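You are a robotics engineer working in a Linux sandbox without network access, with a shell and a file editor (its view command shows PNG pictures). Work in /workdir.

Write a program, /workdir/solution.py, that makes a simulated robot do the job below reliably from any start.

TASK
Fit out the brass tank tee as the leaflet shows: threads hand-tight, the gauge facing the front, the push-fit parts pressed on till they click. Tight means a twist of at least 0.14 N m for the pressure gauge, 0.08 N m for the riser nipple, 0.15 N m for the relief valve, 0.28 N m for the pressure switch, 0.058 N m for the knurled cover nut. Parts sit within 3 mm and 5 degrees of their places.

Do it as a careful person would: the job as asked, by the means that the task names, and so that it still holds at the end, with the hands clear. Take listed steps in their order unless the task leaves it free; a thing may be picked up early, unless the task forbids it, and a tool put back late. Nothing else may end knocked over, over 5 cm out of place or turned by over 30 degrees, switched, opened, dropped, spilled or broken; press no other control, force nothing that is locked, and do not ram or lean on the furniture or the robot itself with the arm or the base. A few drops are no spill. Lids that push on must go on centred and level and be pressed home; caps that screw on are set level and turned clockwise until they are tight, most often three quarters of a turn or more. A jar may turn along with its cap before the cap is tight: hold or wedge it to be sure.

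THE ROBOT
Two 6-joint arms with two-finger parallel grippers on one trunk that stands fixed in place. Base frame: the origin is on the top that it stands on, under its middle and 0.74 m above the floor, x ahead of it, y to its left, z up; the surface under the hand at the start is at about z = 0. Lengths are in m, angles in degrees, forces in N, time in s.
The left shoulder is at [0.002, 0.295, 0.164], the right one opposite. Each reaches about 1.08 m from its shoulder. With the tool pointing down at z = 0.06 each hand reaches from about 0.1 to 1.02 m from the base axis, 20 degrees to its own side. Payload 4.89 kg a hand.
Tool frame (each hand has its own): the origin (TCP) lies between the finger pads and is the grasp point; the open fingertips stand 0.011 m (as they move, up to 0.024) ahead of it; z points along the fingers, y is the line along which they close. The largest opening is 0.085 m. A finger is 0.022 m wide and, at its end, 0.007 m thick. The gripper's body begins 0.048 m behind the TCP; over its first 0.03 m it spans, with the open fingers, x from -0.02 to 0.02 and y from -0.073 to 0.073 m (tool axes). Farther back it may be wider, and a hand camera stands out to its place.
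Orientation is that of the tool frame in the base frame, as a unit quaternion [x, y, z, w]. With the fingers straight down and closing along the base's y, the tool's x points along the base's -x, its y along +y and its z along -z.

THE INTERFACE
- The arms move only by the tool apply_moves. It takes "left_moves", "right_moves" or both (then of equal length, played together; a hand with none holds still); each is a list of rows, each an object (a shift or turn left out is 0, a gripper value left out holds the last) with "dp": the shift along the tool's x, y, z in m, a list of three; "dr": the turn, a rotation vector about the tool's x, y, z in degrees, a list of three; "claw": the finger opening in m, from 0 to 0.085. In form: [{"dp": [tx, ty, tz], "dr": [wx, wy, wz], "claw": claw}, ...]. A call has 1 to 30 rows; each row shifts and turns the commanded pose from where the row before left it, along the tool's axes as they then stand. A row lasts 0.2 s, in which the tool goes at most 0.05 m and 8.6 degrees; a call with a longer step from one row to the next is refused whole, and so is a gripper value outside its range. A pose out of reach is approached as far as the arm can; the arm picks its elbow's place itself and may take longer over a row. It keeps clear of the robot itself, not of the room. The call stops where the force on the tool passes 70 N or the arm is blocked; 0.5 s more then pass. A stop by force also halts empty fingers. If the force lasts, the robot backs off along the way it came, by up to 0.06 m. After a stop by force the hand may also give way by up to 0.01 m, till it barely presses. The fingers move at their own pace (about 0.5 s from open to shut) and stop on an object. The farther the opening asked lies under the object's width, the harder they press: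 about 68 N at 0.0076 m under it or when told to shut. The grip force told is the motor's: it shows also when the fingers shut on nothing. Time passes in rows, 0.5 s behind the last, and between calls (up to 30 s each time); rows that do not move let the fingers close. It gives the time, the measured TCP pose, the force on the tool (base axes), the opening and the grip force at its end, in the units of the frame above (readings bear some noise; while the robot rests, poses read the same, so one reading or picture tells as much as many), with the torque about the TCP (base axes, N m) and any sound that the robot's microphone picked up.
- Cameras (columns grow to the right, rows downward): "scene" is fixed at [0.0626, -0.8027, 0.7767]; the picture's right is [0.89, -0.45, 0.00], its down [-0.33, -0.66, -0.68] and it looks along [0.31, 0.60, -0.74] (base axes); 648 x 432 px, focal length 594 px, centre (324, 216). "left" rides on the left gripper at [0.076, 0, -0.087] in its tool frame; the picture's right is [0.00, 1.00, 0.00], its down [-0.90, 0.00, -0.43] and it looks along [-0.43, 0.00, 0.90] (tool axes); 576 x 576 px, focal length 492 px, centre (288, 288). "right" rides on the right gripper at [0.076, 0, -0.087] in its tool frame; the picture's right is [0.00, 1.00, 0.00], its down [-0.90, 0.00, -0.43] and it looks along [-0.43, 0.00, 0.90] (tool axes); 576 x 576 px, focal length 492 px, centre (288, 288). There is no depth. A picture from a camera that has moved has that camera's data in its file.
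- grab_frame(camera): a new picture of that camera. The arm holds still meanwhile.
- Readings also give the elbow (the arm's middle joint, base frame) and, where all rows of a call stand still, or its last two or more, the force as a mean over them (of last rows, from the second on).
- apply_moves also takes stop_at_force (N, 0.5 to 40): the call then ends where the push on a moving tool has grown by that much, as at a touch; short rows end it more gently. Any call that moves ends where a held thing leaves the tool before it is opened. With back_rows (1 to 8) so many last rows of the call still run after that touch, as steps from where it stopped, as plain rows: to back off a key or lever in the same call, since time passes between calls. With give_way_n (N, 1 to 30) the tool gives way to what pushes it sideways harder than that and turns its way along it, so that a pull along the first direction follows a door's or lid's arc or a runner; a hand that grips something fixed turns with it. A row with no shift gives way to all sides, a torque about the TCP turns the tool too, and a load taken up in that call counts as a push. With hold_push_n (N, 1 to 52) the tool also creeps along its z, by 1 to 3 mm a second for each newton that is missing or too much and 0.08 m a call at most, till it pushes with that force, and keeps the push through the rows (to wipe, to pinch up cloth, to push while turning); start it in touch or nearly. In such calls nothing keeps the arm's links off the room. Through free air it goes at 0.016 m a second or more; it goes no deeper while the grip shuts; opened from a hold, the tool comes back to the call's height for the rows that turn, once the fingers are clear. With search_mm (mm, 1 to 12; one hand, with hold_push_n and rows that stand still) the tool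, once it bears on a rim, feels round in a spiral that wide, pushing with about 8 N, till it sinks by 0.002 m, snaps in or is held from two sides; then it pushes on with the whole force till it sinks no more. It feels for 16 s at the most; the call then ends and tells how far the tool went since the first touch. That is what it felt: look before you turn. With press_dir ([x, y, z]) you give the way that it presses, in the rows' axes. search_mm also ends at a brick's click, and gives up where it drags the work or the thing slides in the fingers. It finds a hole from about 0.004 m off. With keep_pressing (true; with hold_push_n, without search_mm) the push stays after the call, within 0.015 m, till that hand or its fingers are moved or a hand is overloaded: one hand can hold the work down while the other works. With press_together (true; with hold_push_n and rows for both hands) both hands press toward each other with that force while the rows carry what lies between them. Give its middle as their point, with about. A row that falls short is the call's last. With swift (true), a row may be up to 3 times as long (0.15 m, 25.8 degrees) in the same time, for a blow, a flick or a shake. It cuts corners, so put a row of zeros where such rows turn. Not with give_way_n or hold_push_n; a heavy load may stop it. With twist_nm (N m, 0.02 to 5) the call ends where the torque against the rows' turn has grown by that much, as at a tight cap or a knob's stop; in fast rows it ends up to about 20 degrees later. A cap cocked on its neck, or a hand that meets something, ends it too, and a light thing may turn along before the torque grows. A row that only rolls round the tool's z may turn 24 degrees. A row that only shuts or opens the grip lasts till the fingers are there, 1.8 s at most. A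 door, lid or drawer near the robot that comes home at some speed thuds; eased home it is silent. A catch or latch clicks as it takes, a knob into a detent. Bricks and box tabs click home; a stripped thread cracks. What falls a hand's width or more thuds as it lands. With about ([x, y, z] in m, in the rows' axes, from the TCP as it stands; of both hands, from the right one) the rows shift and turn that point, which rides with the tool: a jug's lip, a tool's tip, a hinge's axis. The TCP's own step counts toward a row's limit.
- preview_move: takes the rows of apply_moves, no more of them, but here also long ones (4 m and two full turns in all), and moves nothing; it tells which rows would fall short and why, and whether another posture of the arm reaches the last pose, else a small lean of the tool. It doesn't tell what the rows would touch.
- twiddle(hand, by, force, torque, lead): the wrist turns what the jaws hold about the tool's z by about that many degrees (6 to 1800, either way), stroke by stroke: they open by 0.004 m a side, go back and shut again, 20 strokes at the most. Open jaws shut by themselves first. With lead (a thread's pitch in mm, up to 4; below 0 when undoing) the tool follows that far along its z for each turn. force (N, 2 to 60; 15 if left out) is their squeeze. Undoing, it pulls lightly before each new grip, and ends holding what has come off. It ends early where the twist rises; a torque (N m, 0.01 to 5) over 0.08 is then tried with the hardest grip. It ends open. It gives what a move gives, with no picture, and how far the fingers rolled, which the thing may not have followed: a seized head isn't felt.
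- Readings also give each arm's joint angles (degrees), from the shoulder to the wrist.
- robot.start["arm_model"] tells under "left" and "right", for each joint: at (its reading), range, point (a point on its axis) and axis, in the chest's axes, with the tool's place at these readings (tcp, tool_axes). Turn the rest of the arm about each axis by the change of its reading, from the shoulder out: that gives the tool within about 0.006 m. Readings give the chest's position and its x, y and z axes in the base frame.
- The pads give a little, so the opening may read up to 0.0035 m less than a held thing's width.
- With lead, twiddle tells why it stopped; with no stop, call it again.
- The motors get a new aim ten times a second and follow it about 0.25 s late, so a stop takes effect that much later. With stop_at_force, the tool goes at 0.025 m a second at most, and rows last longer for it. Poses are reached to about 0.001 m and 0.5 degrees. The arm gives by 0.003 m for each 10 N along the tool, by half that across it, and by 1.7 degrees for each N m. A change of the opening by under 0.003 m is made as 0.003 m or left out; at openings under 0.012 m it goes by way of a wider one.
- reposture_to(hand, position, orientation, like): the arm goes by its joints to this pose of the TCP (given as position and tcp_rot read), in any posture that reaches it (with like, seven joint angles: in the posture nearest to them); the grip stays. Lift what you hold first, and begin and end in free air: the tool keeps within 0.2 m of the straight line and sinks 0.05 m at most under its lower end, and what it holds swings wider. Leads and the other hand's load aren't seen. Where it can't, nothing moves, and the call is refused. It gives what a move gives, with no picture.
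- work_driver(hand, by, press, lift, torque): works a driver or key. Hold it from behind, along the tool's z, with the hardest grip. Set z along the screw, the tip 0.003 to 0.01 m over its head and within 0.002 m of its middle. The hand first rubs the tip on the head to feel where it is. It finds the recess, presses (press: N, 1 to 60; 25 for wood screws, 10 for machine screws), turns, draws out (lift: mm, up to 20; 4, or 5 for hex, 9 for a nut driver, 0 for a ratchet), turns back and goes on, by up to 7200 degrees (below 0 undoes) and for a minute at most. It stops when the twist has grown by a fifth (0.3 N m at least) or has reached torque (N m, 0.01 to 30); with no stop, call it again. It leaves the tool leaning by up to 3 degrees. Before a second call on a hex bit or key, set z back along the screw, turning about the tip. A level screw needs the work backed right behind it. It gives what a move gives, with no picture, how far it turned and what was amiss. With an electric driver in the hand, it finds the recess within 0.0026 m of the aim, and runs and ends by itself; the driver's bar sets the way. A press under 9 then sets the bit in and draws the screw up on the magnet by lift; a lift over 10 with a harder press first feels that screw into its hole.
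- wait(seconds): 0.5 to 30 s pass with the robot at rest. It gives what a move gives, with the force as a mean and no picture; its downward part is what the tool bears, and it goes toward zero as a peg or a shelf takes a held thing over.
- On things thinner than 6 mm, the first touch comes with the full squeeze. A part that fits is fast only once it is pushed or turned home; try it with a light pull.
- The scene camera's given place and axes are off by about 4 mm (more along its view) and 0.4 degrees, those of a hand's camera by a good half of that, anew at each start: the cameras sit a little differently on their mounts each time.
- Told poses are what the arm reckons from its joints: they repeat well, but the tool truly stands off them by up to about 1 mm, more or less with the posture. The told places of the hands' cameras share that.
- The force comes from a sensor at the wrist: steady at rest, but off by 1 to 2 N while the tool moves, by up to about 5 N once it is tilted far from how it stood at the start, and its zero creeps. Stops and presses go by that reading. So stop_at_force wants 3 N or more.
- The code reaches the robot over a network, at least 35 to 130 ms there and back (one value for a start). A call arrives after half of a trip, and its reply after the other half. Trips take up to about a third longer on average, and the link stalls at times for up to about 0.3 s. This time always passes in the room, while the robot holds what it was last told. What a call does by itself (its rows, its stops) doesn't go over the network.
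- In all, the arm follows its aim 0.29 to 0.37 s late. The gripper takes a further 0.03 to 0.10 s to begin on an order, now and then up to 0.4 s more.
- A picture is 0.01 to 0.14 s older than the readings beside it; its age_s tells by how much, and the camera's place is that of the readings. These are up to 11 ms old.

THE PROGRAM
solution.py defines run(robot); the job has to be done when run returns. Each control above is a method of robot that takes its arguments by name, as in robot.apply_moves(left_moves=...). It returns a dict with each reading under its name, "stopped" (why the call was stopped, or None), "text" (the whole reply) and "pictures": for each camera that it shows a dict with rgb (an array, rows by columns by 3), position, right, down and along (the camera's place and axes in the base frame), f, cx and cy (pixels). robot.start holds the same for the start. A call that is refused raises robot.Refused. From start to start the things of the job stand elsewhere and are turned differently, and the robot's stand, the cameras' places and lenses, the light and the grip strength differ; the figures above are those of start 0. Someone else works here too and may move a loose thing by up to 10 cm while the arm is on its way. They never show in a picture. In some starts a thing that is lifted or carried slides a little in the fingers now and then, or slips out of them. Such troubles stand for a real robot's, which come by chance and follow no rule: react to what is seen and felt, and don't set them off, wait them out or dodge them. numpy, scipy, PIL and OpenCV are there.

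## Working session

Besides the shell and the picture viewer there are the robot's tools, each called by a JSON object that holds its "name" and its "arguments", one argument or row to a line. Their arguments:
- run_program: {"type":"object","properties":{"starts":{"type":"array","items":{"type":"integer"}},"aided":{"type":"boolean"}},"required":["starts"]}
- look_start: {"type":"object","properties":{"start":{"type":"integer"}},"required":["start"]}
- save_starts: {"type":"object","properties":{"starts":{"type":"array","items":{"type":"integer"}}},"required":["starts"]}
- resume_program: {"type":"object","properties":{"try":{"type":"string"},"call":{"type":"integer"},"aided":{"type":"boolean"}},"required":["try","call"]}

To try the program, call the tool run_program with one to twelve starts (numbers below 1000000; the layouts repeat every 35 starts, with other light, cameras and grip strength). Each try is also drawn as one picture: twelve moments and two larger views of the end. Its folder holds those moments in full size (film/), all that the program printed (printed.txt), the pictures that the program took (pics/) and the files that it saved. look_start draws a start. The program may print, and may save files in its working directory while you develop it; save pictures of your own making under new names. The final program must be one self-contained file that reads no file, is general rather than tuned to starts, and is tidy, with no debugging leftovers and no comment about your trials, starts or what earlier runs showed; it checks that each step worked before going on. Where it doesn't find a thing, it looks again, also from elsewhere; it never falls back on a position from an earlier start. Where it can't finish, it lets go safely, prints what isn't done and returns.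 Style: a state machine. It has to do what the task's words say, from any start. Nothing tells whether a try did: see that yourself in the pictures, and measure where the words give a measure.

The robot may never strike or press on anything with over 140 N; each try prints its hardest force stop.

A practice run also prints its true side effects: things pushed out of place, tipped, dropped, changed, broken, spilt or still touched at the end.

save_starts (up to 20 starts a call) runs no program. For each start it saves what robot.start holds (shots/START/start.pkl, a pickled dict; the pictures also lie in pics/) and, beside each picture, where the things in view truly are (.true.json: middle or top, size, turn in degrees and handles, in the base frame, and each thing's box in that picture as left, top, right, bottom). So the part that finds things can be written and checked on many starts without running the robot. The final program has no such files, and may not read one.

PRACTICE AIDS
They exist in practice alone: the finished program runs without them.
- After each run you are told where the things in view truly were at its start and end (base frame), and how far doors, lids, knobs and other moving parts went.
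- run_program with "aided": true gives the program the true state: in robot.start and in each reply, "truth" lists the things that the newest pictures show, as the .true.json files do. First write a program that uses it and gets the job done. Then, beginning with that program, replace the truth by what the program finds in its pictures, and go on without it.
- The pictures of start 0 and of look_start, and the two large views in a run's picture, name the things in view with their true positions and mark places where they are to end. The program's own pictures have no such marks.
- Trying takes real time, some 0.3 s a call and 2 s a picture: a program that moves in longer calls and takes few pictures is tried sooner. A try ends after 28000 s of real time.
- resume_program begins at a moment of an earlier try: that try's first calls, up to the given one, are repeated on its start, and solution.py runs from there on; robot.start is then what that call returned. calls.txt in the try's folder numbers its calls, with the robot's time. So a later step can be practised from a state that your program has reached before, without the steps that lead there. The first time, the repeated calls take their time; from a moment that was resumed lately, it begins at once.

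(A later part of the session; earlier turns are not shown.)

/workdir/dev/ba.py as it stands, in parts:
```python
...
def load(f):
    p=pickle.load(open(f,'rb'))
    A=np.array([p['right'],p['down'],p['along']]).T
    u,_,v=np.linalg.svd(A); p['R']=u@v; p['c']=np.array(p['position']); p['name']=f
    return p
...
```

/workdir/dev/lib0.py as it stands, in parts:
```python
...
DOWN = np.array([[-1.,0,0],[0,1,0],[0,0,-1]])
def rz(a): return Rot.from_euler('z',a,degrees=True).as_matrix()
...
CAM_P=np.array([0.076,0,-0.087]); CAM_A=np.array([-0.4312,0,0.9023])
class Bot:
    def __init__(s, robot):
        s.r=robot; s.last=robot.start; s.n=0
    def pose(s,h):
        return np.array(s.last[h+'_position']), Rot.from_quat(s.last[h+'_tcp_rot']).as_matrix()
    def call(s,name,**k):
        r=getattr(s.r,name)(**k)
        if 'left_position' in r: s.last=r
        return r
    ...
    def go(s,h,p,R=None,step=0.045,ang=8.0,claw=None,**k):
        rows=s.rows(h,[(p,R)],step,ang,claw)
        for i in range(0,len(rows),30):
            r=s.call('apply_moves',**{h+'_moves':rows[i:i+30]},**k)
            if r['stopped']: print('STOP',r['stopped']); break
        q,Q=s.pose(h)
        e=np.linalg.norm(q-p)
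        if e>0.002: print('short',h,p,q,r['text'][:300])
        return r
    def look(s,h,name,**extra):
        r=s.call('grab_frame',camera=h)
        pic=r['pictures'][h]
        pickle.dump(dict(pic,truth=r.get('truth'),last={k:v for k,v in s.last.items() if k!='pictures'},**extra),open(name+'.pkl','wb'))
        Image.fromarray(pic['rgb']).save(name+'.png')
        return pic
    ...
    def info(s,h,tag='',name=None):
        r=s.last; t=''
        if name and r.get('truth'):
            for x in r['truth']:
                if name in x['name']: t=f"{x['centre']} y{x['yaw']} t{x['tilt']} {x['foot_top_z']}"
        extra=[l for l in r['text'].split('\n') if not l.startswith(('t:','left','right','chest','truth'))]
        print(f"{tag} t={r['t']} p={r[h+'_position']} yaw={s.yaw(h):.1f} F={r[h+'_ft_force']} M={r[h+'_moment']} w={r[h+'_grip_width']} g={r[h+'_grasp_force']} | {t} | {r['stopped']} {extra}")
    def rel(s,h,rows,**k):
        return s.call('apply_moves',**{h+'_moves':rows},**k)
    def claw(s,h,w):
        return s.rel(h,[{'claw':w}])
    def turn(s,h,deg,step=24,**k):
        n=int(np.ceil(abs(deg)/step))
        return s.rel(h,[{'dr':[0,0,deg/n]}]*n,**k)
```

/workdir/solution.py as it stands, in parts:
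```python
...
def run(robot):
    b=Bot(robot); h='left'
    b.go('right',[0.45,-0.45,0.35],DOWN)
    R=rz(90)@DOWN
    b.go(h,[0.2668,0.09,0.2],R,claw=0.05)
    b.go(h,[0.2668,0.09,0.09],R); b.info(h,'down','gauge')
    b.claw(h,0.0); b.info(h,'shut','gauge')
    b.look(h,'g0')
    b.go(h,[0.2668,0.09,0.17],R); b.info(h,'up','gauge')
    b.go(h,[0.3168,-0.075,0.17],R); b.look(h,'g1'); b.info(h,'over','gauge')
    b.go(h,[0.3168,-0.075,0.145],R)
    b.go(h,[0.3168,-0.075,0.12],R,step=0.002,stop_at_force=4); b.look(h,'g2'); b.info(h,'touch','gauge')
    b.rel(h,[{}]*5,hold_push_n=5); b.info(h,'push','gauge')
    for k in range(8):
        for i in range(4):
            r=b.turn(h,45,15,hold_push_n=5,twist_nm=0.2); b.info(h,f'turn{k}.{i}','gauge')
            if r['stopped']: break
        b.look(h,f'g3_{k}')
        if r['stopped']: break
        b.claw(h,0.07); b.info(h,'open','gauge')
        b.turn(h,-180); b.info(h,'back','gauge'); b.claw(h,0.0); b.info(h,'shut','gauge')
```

```bash
cd /workdir; cat $(ls -d runs/* | tail -1)/printed.txt | cut -c1-330
```

```text
down t=5.3 p=[0.2665, 0.0903, 0.0901] yaw=90.0 F=[-0.1, 0.0, 0.5] M=[0.0, 0.0, 0.05] w=0.0504 g=0.1 | [0.266, 0.09, 0.067] y-90.0 t0 [0.029, 0.105] | None []
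shut t=7.1 p=[0.2662, 0.0905, 0.0904] yaw=90.0 F=[-0.2, 0.2, 0.1] M=[-0.03, -0.01, 0.03] w=0.0228 g=66.8 | [0.266, 0.09, 0.067] y-90.0 t0 [0.029, 0.105] | None []
up t=8.5 p=[0.2673, 0.09, 0.1697] yaw=90.0 F=[-0.1, -0.1, -1.5] M=[0.01, -0.01, 0.01] w=0.0228 g=67.7 | [0.267, 0.09, 0.146] y-90.0 t0 [0.108, 0.184] | None []
over t=10.0 p=[0.3167, -0.0748, 0.1708] yaw=90.0 F=[-0.4, 0.0, -1.1] M=[-0.01, -0.04, -0.01] w=0.0228 g=67.3 | [0.317, -0.075, 0.148] y-90.0 t0 [0.11, 0.186] | None []
STOP stopped in row 6 (left hand): the force on the tool changed by as much as was asked; the commanded pose now lies on the row's line, as far along as the tool got
short left [0.3168, -0.075, 0.12] [ 0.3169 -0.0747  0.1378] t: 12.9
left_position: [0.3169, -0.0747, 0.1378]
left_tcp_rot: [-0.707, 0.707, 0.0, 0.0]
left_ft_force: [-1.1, 0.4, -1.9]
left_moment: [0.04, -0.06, 0.01]
left_grip_width: 0.0228
left_grasp_force: 67.5
left_joint angles: [48.6, 13.9, 0.0, 106.3, 120.1, 90.0, 138.6]
left_elbow: [0.1222, 0.3389, 0.576
touch t=12.9 p=[0.3169, -0.0747, 0.1378] yaw=90.0 F=[-1.1, 0.4, -1.9] M=[0.04, -0.06, 0.01] w=0.0228 g=67.5 | [0.317, -0.075, 0.115] y-90.0 t0 [0.077, 0.153] | stopped in row 6 (left hand): the force on the tool changed by as much as was asked; the commanded pose now lies on the row's line, as far along as the tool got ["stopped
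push t=14.8 p=[0.3168, -0.0746, 0.1372] yaw=90.0 F=[-1.3, 1.2, 2.9] M=[0.05, 0.08, 0.0] w=0.0228 g=67.6 | [0.317, -0.075, 0.114] y-90.0 t0 [0.076, 0.152] | None []
turn0.0 t=16.1 p=[0.3165, -0.0749, 0.1371] yaw=45.2 F=[-4.1, 1.8, 3.1] M=[0.07, 0.0, 0.05] w=0.0228 g=66.6 | [0.316, -0.075, 0.114] y-135.0 t0 [0.076, 0.152] | None []
turn0.1 t=17.5 p=[0.3164, -0.0752, 0.1368] yaw=0.2 F=[-4.6, 3.2, 3.4] M=[-0.05, -0.04, 0.07] w=0.0228 g=67.4 | [0.316, -0.075, 0.114] y-180.0 t0 [0.076, 0.152] | None []
turn0.2 t=18.8 p=[0.316, -0.0751, 0.1366] yaw=-44.8 F=[-5.7, -0.4, 3.0] M=[0.06, -0.06, 0.07] w=0.0228 g=67.1 | [0.316, -0.075, 0.113] y135.0 t0 [0.075, 0.151] | None []
turn0.3 t=20.1 p=[0.3158, -0.0747, 0.1363] yaw=-90.0 F=[-7.3, 5.0, 3.7] M=[0.01, -0.08, 0.06] w=0.0228 g=67.4 | [0.316, -0.075, 0.113] y90.0 t0 [0.075, 0.151] | None []
open t=22.1 p=[0.3158, -0.0748, 0.1364] yaw=-90.2 F=[-0.3, -0.7, 0.1] M=[0.11, -0.03, 0.02] w=0.0699 g=0.0 | [0.316, -0.075, 0.113] y90.0 t0 [0.075, 0.151] | None []
back t=24.4 p=[0.3175, -0.0754, 0.1344] yaw=89.8 F=[-0.2, -0.2, -0.3] M=[0.03, -0.03, 0.01] w=0.0699 g=0.0 | [0.316, -0.075, 0.113] y90.0 t0 [0.075, 0.151] | None []
shut t=25.9 p=[0.3156, -0.0754, 0.1344] yaw=89.9 F=[-4.9, 0.3, 1.1] M=[-0.01, 0.05, 0.0] w=0.0228 g=68.4 | [0.316, -0.075, 0.113] y90.0 t0 [0.075, 0.151] | None []
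turn1.0 t=27.2 p=[0.3153, -0.0748, 0.1343] yaw=45.2 F=[-8.5, 2.5, 5.4] M=[0.06, -0.05, 0.07] w=0.0228 g=67.8 | [0.316, -0.075, 0.113] y45.0 t0 [0.075, 0.151] | None []
turn1.1 t=28.5 p=[0.3154, -0.0741, 0.1341] yaw=0.5 F=[-6.2, 6.3, 5.7] M=[-0.06, 0.02, 0.05] w=0.0228 g=67.4 | [0.316, -0.074, 0.113] y1.0 t0 [0.075, 0.151] | None []
turn1.2 t=29.8 p=[0.3159, -0.0738, 0.1339] yaw=-44.7 F=[-5.9, 8.2, 4.7] M=[-0.02, -0.09, 0.02] w=0.0228 g=67.9 | [0.316, -0.075, 0.113] y-45.0 t0 [0.075, 0.151] | None []
turn1.3 t=31.1 p=[0.3166, -0.0741, 0.1338] yaw=-89.6 F=[-2.5, 6.3, 5.3] M=[-0.03, -0.01, 0.02] w=0.0228 g=68.8 | [0.317, -0.075, 0.113] y-90.0 t0 [0.074, 0.151] | None []
open t=33.3 p=[0.3166, -0.0741, 0.1338] yaw=-89.7 F=[-0.2, 0.0, -0.2] M=[-0.02, -0.02, 0.0] w=0.0699 g=0.0 | [0.317, -0.075, 0.113] y-90.0 t0 [0.075, 0.151] | None []
back t=35.6 p=[0.317, -0.0752, 0.1319] yaw=90.2 F=[-0.3, 0.1, 0.2] M=[-0.01, -0.04, 0.02] w=0.0699 g=0.1 | [0.317, -0.075, 0.113] y-90.0 t0 [0.075, 0.151] | None []
shut t=37.3 p=[0.3166, -0.0752, 0.1319] yaw=90.1 F=[-2.7, 0.2, 0.1] M=[0.01, 0.01, 0.02] w=0.0228 g=67.6 | [0.317, -0.075, 0.113] y-90.0 t0 [0.075, 0.151] | None []
turn2.0 t=38.6 p=[0.3163, -0.0754, 0.1318] yaw=45.2 F=[-7.0, 0.4, 5.0] M=[-0.02, 0.01, 0.06] w=0.0228 g=67.2 | [0.316, -0.075, 0.112] y-135.0 t0 [0.074, 0.15] | None []
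turn2.1 t=40.0 p=[0.3158, -0.0751, 0.1316] yaw=0.3 F=[-7.3, 0.7, 4.9] M=[0.05, -0.06, 0.06] w=0.0228 g=67.7 | [0.316, -0.075, 0.112] y-180.0 t0 [0.074, 0.15] | None []
turn2.2 t=41.3 p=[0.3155, -0.0746, 0.1314] yaw=-44.8 F=[-9.6, 7.0, 5.8] M=[-0.22, -0.34, 0.05] w=0.0228 g=67.3 | [0.316, -0.075, 0.112] y135.0 t0 [0.074, 0.15] | None []
turn2.3 t=42.6 p=[0.3157, -0.074, 0.1312] yaw=-89.8 F=[-6.9, 4.0, 3.7] M=[0.12, 0.19, 0.04] w=0.0228 g=68.1 | [0.316, -0.075, 0.112] y90.0 t0 [0.074, 0.15] | None []
open t=44.5 p=[0.3158, -0.0741, 0.1312] yaw=-89.9 F=[-0.4, 0.0, 0.2] M=[0.01, -0.03, 0.02] w=0.0699 g=0.1 | [0.316, -0.075, 0.112] y90.0 t0 [0.074, 0.15] | None []
back t=46.9 p=[0.3176, -0.0751, 0.1297] yaw=90.3 F=[-0.2, -0.3, 0.1] M=[0.04, -0.01, 0.03] w=0.0699 g=0.1 | [0.316, -0.075, 0.112] y90.0 t0 [0.074, 0.15] | None []
shut t=48.2 p=[0.3159, -0.075, 0.1301] yaw=89.9 F=[-6.9, 0.4, 1.2] M=[0.04, -0.06, 0.0] w=0.0228 g=67.7 | [0.316, -0.075, 0.112] y90.0 t0 [0.074, 0.15] | None []
turn3.0 t=49.5 p=[0.3158, -0.0745, 0.13] yaw=45.2 F=[-6.6, 5.1, 4.1] M=[-0.06, -0.07, 0.06] w=0.0228 g=67.1 | [0.316, -0.075, 0.112] y45.0 t0 [0.074, 0.15] | None []
turn3.1 t=50.8 p=[0.3157, -0.0741, 0.1296] yaw=0.3 F=[-6.5, 5.3, 6.0] M=[-0.01, -0.02, 0.04] w=0.0228 g=67.7 | [0.316, -0.074, 0.111] y0.0 t0 [0.073, 0.149] | None []
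turn3.2 t=52.1 p=[0.3162, -0.074, 0.1294] yaw=-44.7 F=[-4.7, 6.5, 4.1] M=[0.09, 0.11, 0.05] w=0.0228 g=67.7 | [0.316, -0.075, 0.111] y-45.0 t0 [0.073, 0.149] | None []
turn3.3 t=53.4 p=[0.3168, -0.0743, 0.1295] yaw=-89.7 F=[-1.7, 5.1, 3.4] M=[0.09, 0.18, 0.03] w=0.0228 g=67.4 | [0.317, -0.075, 0.111] y-90.0 t0 [0.073, 0.149] | None []
open t=55.4 p=[0.3169, -0.0743, 0.1295] yaw=-89.8 F=[-0.5, 0.1, 0.0] M=[-0.02, -0.06, 0.01] w=0.0699 g=0.0 | [0.317, -0.075, 0.111] y-90.0 t0 [0.073, 0.149] | None []
back t=57.7 p=[0.3172, -0.0754, 0.1279] yaw=89.9 F=[-0.4, -0.2, -0.6] M=[0.05, -0.06, 0.03] w=0.0699 g=0.0 | [0.317, -0.075, 0.111] y-90.0 t0 [0.073, 0.149] | None []
shut t=59.0 p=[0.3166, -0.0756, 0.1278] yaw=89.9 F=[-2.8, -0.2, 0.4] M=[0.03, 0.03, 0.0] w=0.0228 g=67.3 | [0.317, -0.075, 0.111] y-90.0 t0 [0.073, 0.149] | None []
turn4.0 t=60.3 p=[0.3157, -0.0756, 0.1278] yaw=45.4 F=[-6.5, 0.1, 5.7] M=[0.0, 0.05, 0.07] w=0.0228 g=67.9 | [0.316, -0.075, 0.111] y-135.0 t0 [0.073, 0.149] | None []
turn4.1 t=61.6 p=[0.3153, -0.0752, 0.1275] yaw=0.0 F=[-9.5, 1.8, 6.2] M=[0.09, -0.08, 0.06] w=0.0228 g=67.8 | [0.316, -0.075, 0.111] y180.0 t0 [0.073, 0.149] | None []
turn4.2 t=62.9 p=[0.315, -0.0742, 0.1273] yaw=-44.7 F=[-8.5, 2.2, 6.3] M=[0.06, -0.03, 0.04] w=0.0228 g=68.0 | [0.316, -0.075, 0.111] y135.0 t0 [0.073, 0.149] | None []
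turn4.3 t=64.2 p=[0.3155, -0.074, 0.1273] yaw=-89.6 F=[-6.8, 4.7, 4.6] M=[-0.03, -0.05, 0.05] w=0.0228 g=68.1 | [0.316, -0.075, 0.11] y90.0 t0 [0.072, 0.148] | None []
open t=66.2 p=[0.3155, -0.074, 0.1273] yaw=-89.7 F=[-0.5, -0.1, 0.5] M=[0.02, -0.06, 0.02] w=0.0699 g=0.1 | [0.316, -0.075, 0.11] y90.0 t0 [0.072, 0.148] | None []
back t=68.5 p=[0.3176, -0.075, 0.1257] yaw=90.2 F=[-0.6, -0.4, -0.1] M=[0.05, -0.08, 0.04] w=0.0699 g=0.1 | [0.316, -0.075, 0.11] y90.0 t0 [0.072, 0.148] | None []
shut t=69.8 p=[0.3157, -0.0752, 0.1259] yaw=90.0 F=[-5.1, 0.4, 1.5] M=[0.06, 0.08, 0.04] w=0.0228 g=67.3 | [0.316, -0.075, 0.11] y90.0 t0 [0.072, 0.148] | None []
turn5.0 t=71.1 p=[0.3154, -0.0747, 0.1257] yaw=45.2 F=[-7.6, 1.5, 6.4] M=[0.22, 0.2, 0.06] w=0.0228 g=67.6 | [0.316, -0.075, 0.11] y45.0 t0 [0.072, 0.148] | None []
turn5.1 t=72.5 p=[0.3156, -0.0742, 0.1257] yaw=0.3 F=[-6.1, 4.9, 3.4] M=[-0.01, -0.05, 0.07] w=0.0228 g=67.6 | [0.316, -0.074, 0.11] y0.0 t0 [0.072, 0.148] | None []
turn5.2 t=73.8 p=[0.3161, -0.0739, 0.1256] yaw=-44.8 F=[-6.3, 4.2, 3.9] M=[0.0, -0.08, 0.04] w=0.0228 g=67.5 | [0.316, -0.075, 0.11] y-45.0 t0 [0.072, 0.148] | None []
turn5.3 t=75.1 p=[0.3166, -0.074, 0.1255] yaw=-89.7 F=[-2.4, 5.1, 3.6] M=[-0.03, -0.08, 0.15] w=0.0228 g=66.8 | [0.317, -0.075, 0.11] y-90.0 t0 [0.072, 0.148] | None []
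open t=77.0 p=[0.3166, -0.074, 0.1254] yaw=-89.8 F=[-0.4, -0.5, -0.1] M=[0.08, -0.06, 0.0] w=0.0704 g=0.2 | [0.317, -0.075, 0.11] y-90.0 t0 [0.072, 0.148] | None []
back t=79.4 p=[0.3172, -0.0752, 0.1245] yaw=90.1 F=[-0.1, 0.1, -0.2] M=[-0.01, 0.02, 0.02] w=0.0704 g=0.1 | [0.317, -0.075, 0.11] y-90.0 t0 [0.072, 0.148] | None []
shut t=80.7 p=[0.3164, -0.0751, 0.1243] yaw=90.1 F=[-2.8, -0.1, 0.3] M=[0.0, 0.04, 0.01] w=0.0228 g=67.7 | [0.317, -0.075, 0.11] y-90.0 t0 [0.072, 0.148] | None []
turn6.0 t=81.7 p=[0.3163, -0.0751, 0.1243] yaw=81.9 F=[-1.1, 0.4, 0.3] M=[-0.06, -0.05, -0.21] w=0.0232 g=67.9 | [0.317, -0.075, 0.11] y-98.0 t0 [0.072, 0.148] | stopped in row 3 (left hand): the torque grew by the amount asked; the commanded pose is now the measured one ['stopped in row 3 (left hand): the torque grew by the amo
```

```bash
cd /workdir; sed -n 54,62p runs/006_start0/calls.txt; python3 - <<'E'
import re
s=open('dev/lib0.py').read()
s=s.replace("""        print(f"{tag} t={r['t']}""","""        if r['stopped']: extra=[l for l in extra if l!=r['stopped']]
        LOG.write(f"{tag} t={r['t']}""").replace("""| {r['stopped']} {extra}")""","""| {(r['stopped'] or '')[:150]} {extra}\\n"); LOG.flush()""")
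s=s.replace("class Bot:","LOG=open('log.txt','w')\nclass Bot:")
s=s.replace("if r['stopped']: print('STOP',r['stopped']); break","if r['stopped']: break").replace("if e>0.002: print('short',h,p,q,r['text'][:300])","if e>0.002 and not k: print('short',h,p,q,r['stopped'])")
open('dev/lib0.py','w').write(s)
E
cat > dev/e4.py <<'E'
def run(robot):
    b=Bot(robot); h='left'
    b.info(h,'begin','gauge')
    b.rel(h,[{'dr':[0,0,5]}]*3+[{}]*5); b.info(h,'a','gauge')
    for i in range(16):
        b.rel(h,[{'dr':[0,0,2]}]*2+[{}]*5); b.info(h,'s','gauge')
    b.claw(h,0.07); b.info(h,'open','gauge')
    b.turn(h,-180); b.claw(h,0)
    for i in range(12):
        b.rel(h,[{'dr':[0,0,2]}]*4+[{}]*5); b.info(h,'s','gauge')
    print(b.last['text'])
E
cat dev/lib0.py dev/e4.py > solution.py
cat > last.sh <<'E'
#!/bin/bash
ls -d /workdir/runs/* | sort | tail -1
E
chmod +x last.sh
```

```text
54 72.5 s apply_moves
55 73.8 s apply_moves
56 75.1 s apply_moves
57 75.1 s grab_frame
58 77.0 s apply_moves
59 79.4 s apply_moves
60 80.7 s apply_moves
61 81.7 s apply_moves
62 81.7 s grab_frame
```

{"name": "resume_program", "arguments": {
  "try": "006_start0",
  "call": 55,
  "aided": true
}}

```text
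start 0: the program ran to its end; ended at 143 s after 32 calls; force stops 1, the hardest at 81 N; side effects: tt gauge is still touched; picture: runs/007_start0/film.png
truly, at the start (base frame, m): switch cover middle [0.445, -0.39, 0.026], turned 22.0 degrees; pressure gauge middle [0.266, 0.09, 0.067], turned -90.0 degrees; relief valve middle [0.423, 0.09, 0.067], turned -90.0 degrees; riser nipple middle [0.346, 0.09, 0.057], turned -90.0 degrees; pressure switch middle [0.296, -0.49, 0.064], turned -90.0 degrees; knurled cover nut middle [0.497, -0.492, 0.008], turned -83.0 degrees; push-fit ball valve middle [0.42, 0.299, 0.019], turned 95.0 degrees; blue pipe stub middle [0.411, -0.49, 0.061], turned -90.0 degrees; leaflet middle [0.635, -0.249, 0.133], turned -95.0 degrees
truly, at the end (base frame, m): switch cover middle [0.445, -0.39, 0.026], turned 22.0 degrees; pressure gauge middle [0.317, -0.075, 0.11], turned -105.0 degrees; relief valve middle [0.423, 0.09, 0.067], turned -90.0 degrees; riser nipple middle [0.346, 0.09, 0.057], turned -90.0 degrees; pressure switch middle [0.296, -0.49, 0.064], turned -90.0 degrees; knurled cover nut middle [0.497, -0.492, 0.008], turned -83.0 degrees; push-fit ball valve middle [0.42, 0.299, 0.019], turned 95.0 degrees; blue pipe stub middle [0.411, -0.49, 0.061], turned -90.0 degrees; leaflet middle [0.635, -0.249, 0.133], turned -95.0 degrees
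t: 142.8
left_position: [0.3394, -0.081, 0.1308]
left_tcp_rot: [0.244, 0.97, 0.002, 0.01]
left_ft_force: [-0.2, -0.5, -0.1]
left_mean force: [0.1, -0.72, 0.06]
left_moment: [0.04, -0.03, 0.02]
left_grip_width: 0.0
left_grasp_force: 54.4
left_joint angles: [47.7, 16.2, 0.0, 104.6, 121.6, 90.8, 19.4]
left_elbow: [0.1349, 0.3279, 0.572]
right_position: [0.4497, -0.45, 0.3502]
right_tcp_rot: [0.0, 1.0, 0.0, 0.0]
right_ft_force: [0.6, -0.3, 0.2]
right_mean force: [0.56, -0.4, -0.13]
right_moment: [0.05, 0.1, 0.0]
right_grip_width: 0.0851
right_grasp_force: 0.0
right_joint angles: [-24.5, -17.0, 0.0, 103.8, 86.8, 90.0, -24.5]
right_elbow: [-0.05, -0.3621, 0.5698]
left joints allow a turn about the tool's z of: [190.0, -150.0]
chest position: [-0.0001, -0.0003, 0.164]
chest axes: [[1.0, 0.0, 0.0], [0.0, 1.0, 0.0], [0.0, 0.0, 1.0]]
stops so far: 1, the hardest at 81 N
```

```bash
cd /workdir; cat $(./last.sh)/log.txt | cut -c1-230
```

```text
begin t=73.8 p=[0.316, -0.0741, 0.1255] yaw=-44.8 F=[-6.3, 4.2, 3.9] M=[0.0, -0.08, 0.04] w=0.0228 g=67.3 | [0.316, -0.075, 0.11] y-45.0 t0 [0.072, 0.148] |  []
a t=76.1 p=[0.3162, -0.0742, 0.1254] yaw=-59.7 F=[-5.3, 7.6, 4.2] M=[-0.06, -0.09, 0.03] w=0.0228 g=67.1 | [0.316, -0.075, 0.11] y-60.0 t0 [0.072, 0.148] |  []
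s t=78.2 p=[0.3162, -0.0742, 0.1254] yaw=-64.0 F=[-2.5, 5.9, 3.4] M=[-0.06, -0.04, 0.04] w=0.0228 g=67.6 | [0.316, -0.075, 0.11] y-64.0 t0 [0.072, 0.148] |  []
s t=80.3 p=[0.3163, -0.0742, 0.1254] yaw=-67.7 F=[-2.5, 5.7, 3.3] M=[-0.03, -0.04, 0.06] w=0.0228 g=67.5 | [0.317, -0.075, 0.11] y-68.0 t0 [0.072, 0.148] |  []
s t=82.4 p=[0.3163, -0.0743, 0.1254] yaw=-72.0 F=[-2.8, 5.5, 3.7] M=[0.0, -0.07, 0.05] w=0.0228 g=67.7 | [0.317, -0.075, 0.11] y-72.0 t0 [0.072, 0.148] |  []
s t=84.5 p=[0.3164, -0.0743, 0.1254] yaw=-75.7 F=[-2.8, 6.1, 3.5] M=[-0.1, -0.08, 0.05] w=0.0228 g=67.9 | [0.317, -0.075, 0.11] y-76.0 t0 [0.072, 0.148] |  []
s t=86.6 p=[0.3164, -0.0743, 0.1253] yaw=-79.8 F=[-2.5, 5.5, 3.2] M=[0.02, -0.02, 0.08] w=0.0228 g=67.9 | [0.317, -0.075, 0.11] y-80.0 t0 [0.072, 0.148] |  []
s t=88.7 p=[0.3164, -0.0744, 0.1253] yaw=-83.8 F=[-2.7, 5.5, 3.9] M=[0.0, -0.06, 0.1] w=0.0228 g=67.1 | [0.317, -0.075, 0.11] y-84.0 t0 [0.072, 0.148] |  []
s t=90.8 p=[0.3165, -0.0744, 0.1253] yaw=-87.7 F=[-2.7, 4.9, 3.6] M=[0.2, -0.12, 0.16] w=0.0228 g=67.8 | [0.317, -0.075, 0.11] y-88.0 t0 [0.072, 0.148] |  []
s t=93.0 p=[0.3165, -0.0744, 0.1253] yaw=-91.5 F=[-3.1, 5.1, 3.5] M=[0.18, -0.17, 0.18] w=0.0228 g=67.1 | [0.317, -0.075, 0.11] y-91.0 t0 [0.072, 0.148] |  []
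s t=95.1 p=[0.3165, -0.0745, 0.1253] yaw=-95.5 F=[-2.7, 5.4, 3.2] M=[0.01, -0.04, 0.23] w=0.0228 g=67.9 | [0.317, -0.075, 0.11] y-95.0 t0 [0.072, 0.148] |  []
s t=97.2 p=[0.3166, -0.0744, 0.1252] yaw=-99.5 F=[-3.1, 4.9, 3.8] M=[0.17, -0.15, 0.25] w=0.0228 g=67.9 | [0.317, -0.075, 0.11] y-99.0 t0 [0.072, 0.148] |  []
s t=99.3 p=[0.3166, -0.0745, 0.1252] yaw=-103.6 F=[-3.0, 5.6, 3.9] M=[-0.04, -0.08, 0.27] w=0.0228 g=67.6 | [0.317, -0.075, 0.11] y-104.0 t0 [0.072, 0.148] |  []
s t=101.4 p=[0.3166, -0.0745, 0.1251] yaw=-105.7 F=[-3.5, 5.1, 3.9] M=[-0.06, 0.0, 1.3] w=0.0232 g=67.7 | [0.317, -0.075, 0.11] y-105.0 t0 [0.072, 0.148] |  []
s t=103.5 p=[0.3165, -0.0749, 0.1251] yaw=-108.0 F=[-5.2, -0.2, 3.1] M=[0.15, 0.15, 2.3] w=0.0239 g=67.8 | [0.317, -0.075, 0.11] y-105.0 t0 [0.072, 0.148] |  []
s t=105.6 p=[0.3161, -0.0755, 0.125] yaw=-111.5 F=[-5.7, -0.2, 3.1] M=[0.14, 0.11, 2.48] w=0.0255 g=67.7 | [0.317, -0.075, 0.11] y-105.0 t0 [0.072, 0.148] |  []
s t=107.7 p=[0.3162, -0.0753, 0.1249] yaw=-115.0 F=[-6.8, -1.1, 2.5] M=[-0.02, -0.06, 2.71] w=0.0269 g=68.1 | [0.317, -0.075, 0.11] y-105.0 t0 [0.072, 0.148] |  []
s t=109.8 p=[0.3162, -0.0755, 0.1248] yaw=-118.5 F=[-7.4, -2.2, 2.4] M=[0.0, -0.02, 2.96] w=0.0288 g=67.9 | [0.317, -0.075, 0.11] y-105.0 t0 [0.072, 0.148] |  []
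open t=111.0 p=[0.3171, -0.0755, 0.1238] yaw=-123.9 F=[-0.4, -0.5, 0.4] M=[0.06, -0.05, 0.01] w=0.0699 g=0.1 | [0.317, -0.075, 0.11] y-105.0 t0 [0.072, 0.148] |  []
s t=117.3 p=[0.3166, -0.075, 0.124] yaw=54.5 F=[-5.7, -0.5, 0.9] M=[0.17, 0.07, 3.64] w=0.0324 g=67.5 | [0.317, -0.075, 0.11] y-105.0 t0 [0.072, 0.148] |  []
s t=119.8 p=[0.3165, -0.0757, 0.1236] yaw=47.3 F=[-6.7, -3.9, 0.0] M=[0.06, 0.05, 4.07] w=0.0368 g=67.8 | [0.317, -0.075, 0.11] y-105.0 t0 [0.072, 0.148] |  []
s t=122.3 p=[0.3166, -0.0747, 0.123] yaw=41.3 F=[-5.8, -2.5, -0.3] M=[-0.21, 0.11, 5.05] w=0.0412 g=67.4 | [0.317, -0.075, 0.11] y-105.0 t0 [0.072, 0.148] |  []
s t=124.8 p=[0.317, -0.0737, 0.122] yaw=33.4 F=[-6.1, -0.7, 0.0] M=[-0.36, -0.33, 8.25] w=0.0483 g=67.5 | [0.317, -0.075, 0.11] y-105.0 t0 [0.072, 0.148] |  []
s t=127.3 p=[0.3209, -0.072, 0.1213] yaw=21.3 F=[11.3, 7.3, -1.1] M=[0.1, -0.03, 2.88] w=0.0545 g=68.1 | [0.317, -0.075, 0.11] y-105.0 t0 [0.072, 0.148] |  []
s t=129.8 p=[0.3253, -0.0716, 0.1212] yaw=12.9 F=[22.9, 8.7, -3.2] M=[0.18, -0.18, 2.64] w=0.0547 g=67.7 | [0.316, -0.075, 0.11] y-105.0 t0 [0.072, 0.148] |  []
s t=132.4 p=[0.3345, -0.0679, 0.125] yaw=2.9 F=[51.2, 21.9, -0.1] M=[0.34, 0.07, 1.14] w=0.0373 g=67.8 | [0.316, -0.075, 0.11] y-105.0 t0 [0.072, 0.148] |  []
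s t=134.9 p=[0.3369, -0.0699, 0.1253] yaw=-4.4 F=[59.0, 12.8, 0.0] M=[0.64, 0.06, 1.62] w=0.0361 g=68.0 | [0.316, -0.075, 0.11] y-105.0 t0 [0.072, 0.148] |  []
s t=137.4 p=[0.3387, -0.0721, 0.1258] yaw=-11.7 F=[65.2, 4.0, 0.2] M=[0.99, 0.14, 2.07] w=0.034 g=68.0 | [0.316, -0.075, 0.11] y-105.0 t0 [0.072, 0.148] |  []
s t=138.6 p=[0.3385, -0.0799, 0.1301] yaw=-14.7 F=[-2.2, -0.1, 7.6] M=[0.04, 0.01, 0.0] w=0.0 g=57.8 | [0.317, -0.075, 0.11] y-105.0 t0 [0.072, 0.148] | stopped in row 4 (left hand): the force on the tool passed its limit at 81 N 
s t=140.3 p=[0.3392, -0.0806, 0.1304] yaw=-20.2 F=[-0.6, -0.5, 0.4] M=[0.02, -0.02, 0.01] w=0.0 g=54.7 | [0.317, -0.075, 0.11] y-105.0 t0 [0.072, 0.148] | stopped in row 3 (left hand): the held thing left the tool; the commanded p
s t=142.8 p=[0.3394, -0.081, 0.1308] yaw=-28.2 F=[-0.2, -0.5, -0.1] M=[0.04, -0.03, 0.02] w=0.0 g=54.4 | [0.317, -0.075, 0.11] y-105.0 t0 [0.072, 0.148] |  ['stops so far: 1, the hardest at 81 N']
```

```bash
cd /workdir; cat >> dev/lib0.py <<'E'
    def j7(s,h): return s.last[h+'_joint angles'][6]
    def room(s,h):
        for l in s.last['text'].split('\n'):
            if l.startswith(h+' joints allow'): return json.loads(l.split(': ')[1])
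    def tz(s,h):
        return s.last[h+'_moment'][2]
    def screw(s,h,name,sym,wide,shut,twist,push=5,fine=8,fstep=3):
        sg=1 if h=='left' else -1
        tot=0
        for k in range(12):
            fwd=168-sg*s.j7(h)
            y0=s.j7(h)
            r=s.turn(h,fwd,12,hold_push_n=push,twist_nm=twist); tot+=sg*(s.j7(h)-y0); s.info(h,f'stroke{k} tot={tot:.0f}',name)
            if r['stopped']: break
            s.claw(h,wide); back=(int((sg*s.j7(h)+168)/sym))*sym
            s.turn(h,-back); s.claw(h,shut)
        for i in range(fine):
            s.rel(h,[{'dr':[0,0,fstep/2]}]*2+[{}]*5); s.info(h,'fine',name)
            if abs(s.tz(h))>0.7: break
E
cat > dev/e5.py <<'E'
def run(robot):
    b=Bot(robot); h='left'
    b.turn(h,47,8); b.info(h,'gauge','gauge'); b.claw(h,0.04)
    p,R=b.pose(h); b.go(h,[p[0],p[1],0.22],R)
    R=rz(90)@DOWN
    b.go(h,[0.3468,0.09,0.2],rz(0)@DOWN,claw=0.035); b.go(h,[0.3468,0.09,0.2],R)
    b.go(h,[0.3468,0.09,0.092],R); b.claw(h,0.0); b.info(h,'shut','nipple')
    b.go(h,[0.3468,0.09,0.14],R,step=0.02); b.go(h,[0.3468,0.09,0.26],R); b.look(h,'n0'); b.info(h,'up','nipple')
    b.go(h,[0.3169,-0.160,0.26],R); b.go(h,[0.3169,-0.160,0.172],R); b.look(h,'n1')
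    b.go(h,[0.3169,-0.160,0.15],R,step=0.002,stop_at_force=4); b.info(h,'touch','nipple')
    b.screw(h,'nipple',1,0.025,0,0.06)
    b.claw(h,0.04)
    p,R=b.pose(h); b.go(h,[p[0],p[1],0.26],R); b.turn(h,30-b.j7(h))
    R=DOWN
    b.go(h,[0.4268,0.09,0.24],R,claw=0.05)
    b.go(h,[0.4268,0.09,0.102],R); b.claw(h,0.0); b.info(h,'shut','relief')
    b.go(h,[0.4268,0.09,0.13],R,step=0.02); b.go(h,[0.4268,0.09,0.28],R); b.look(h,'r0'); b.info(h,'up','relief')
    R=rz(70)@DOWN
    b.go(h,[0.317,-0.245,0.28],R); b.go(h,[0.317,-0.245,0.16],R); b.look(h,'r1')
    b.go(h,[0.317,-0.245,0.135],R,step=0.002,stop_at_force=4); b.info(h,'touch','relief')
    b.screw(h,'relief',60,0.04,0,0.08)
    b.claw(h,0.04)
    p,R=b.pose(h); b.go(h,[p[0],p[1],0.3],R); b.turn(h,30-b.j7(h)); b.go(h,[0.35,0.2,0.3],DOWN)
    h='right'; R=rz(90)@DOWN
    b.go(h,[0.2968,-0.49,0.2],R,claw=0.075); b.look(h,'s00')
    b.go(h,[0.2968,-0.49,0.069],R); b.claw(h,0.0); b.info(h,'shut','pressure switch'); b.look(h,'s0')
    b.go(h,[0.2968,-0.49,0.1],R,step=0.02); b.go(h,[0.2968,-0.49,0.26],R);  b.info(h,'up','pressure switch')
    b.go(h,[0.3169,-0.160,0.26],R); b.go(h,[0.3169,-0.160,0.23],R); b.look(h,'s1'); b.look('scene','s2')
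    b.go(h,[0.3169,-0.160,0.19],R,step=0.002,stop_at_force=4); b.info(h,'touch','pressure switch')
    b.screw(h,'pressure switch',180,0.085,0,0.12,fine=0)
E
cat dev/lib0.py dev/e5.py > solution.py; python3 - <<'E'
import pickle
print(pickle.load(open('/workdir/runs/005_start0/R1.pkl','rb'))['last']['right_joint angles'],pickle.load(open('/workdir/runs/005_start0/R0.pkl','rb'))['last']['right_joint angles'])
E
```

```text
[-48.1, -28.4, 0.0, 126.0, 97.3, 90.2, -137.9] [-49.4, -42.1, 0.0, 131.2, 89.2, 90.0, -49.4]
```

```bash
cd /workdir; sed -i "s/sg=1 if h=='left' else -1/sg=1/" dev/lib0.py; cat dev/lib0.py dev/e5.py > solution.py
```

```text
(no output)
```

{"name": "resume_program", "arguments": {
  "try": "006_start0",
  "call": 55,
  "aided": true
}}

```text
start 0: the program ran to its end; ended at 406 s after 203 calls; force stops 0; side effects: tt switch is still touched; picture: runs/008_start0/film.png
truly, at the start (base frame, m): switch cover middle [0.445, -0.39, 0.026], turned 22.0 degrees; pressure gauge middle [0.266, 0.09, 0.067], turned -90.0 degrees; relief valve middle [0.423, 0.09, 0.067], turned -90.0 degrees; riser nipple middle [0.346, 0.09, 0.057], turned -90.0 degrees; pressure switch middle [0.296, -0.49, 0.064], turned -90.0 degrees; knurled cover nut middle [0.497, -0.492, 0.008], turned -83.0 degrees; push-fit ball valve middle [0.42, 0.299, 0.019], turned 95.0 degrees; blue pipe stub middle [0.411, -0.49, 0.061], turned -90.0 degrees; leaflet middle [0.635, -0.249, 0.133], turned -95.0 degrees
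truly, at the end (base frame, m): switch cover middle [0.445, -0.39, 0.026], turned 22.0 degrees; pressure gauge middle [0.317, -0.075, 0.11], turned -91.0 degrees; relief valve middle [0.313, -0.246, 0.114], turned -74.0 degrees; riser nipple middle [0.316, -0.16, 0.123], turned 20.0 degrees; pressure switch middle [0.316, -0.16, 0.213], turned 36.0 degrees; knurled cover nut middle [0.497, -0.492, 0.008], turned -83.0 degrees; blue pipe stub middle [0.411, -0.49, 0.061], turned -90.0 degrees; push-fit end cap middle [0.136, -0.108, 0.016], turned 101.0 degrees; leaflet middle [0.635, -0.249, 0.133], turned -95.0 degrees
```

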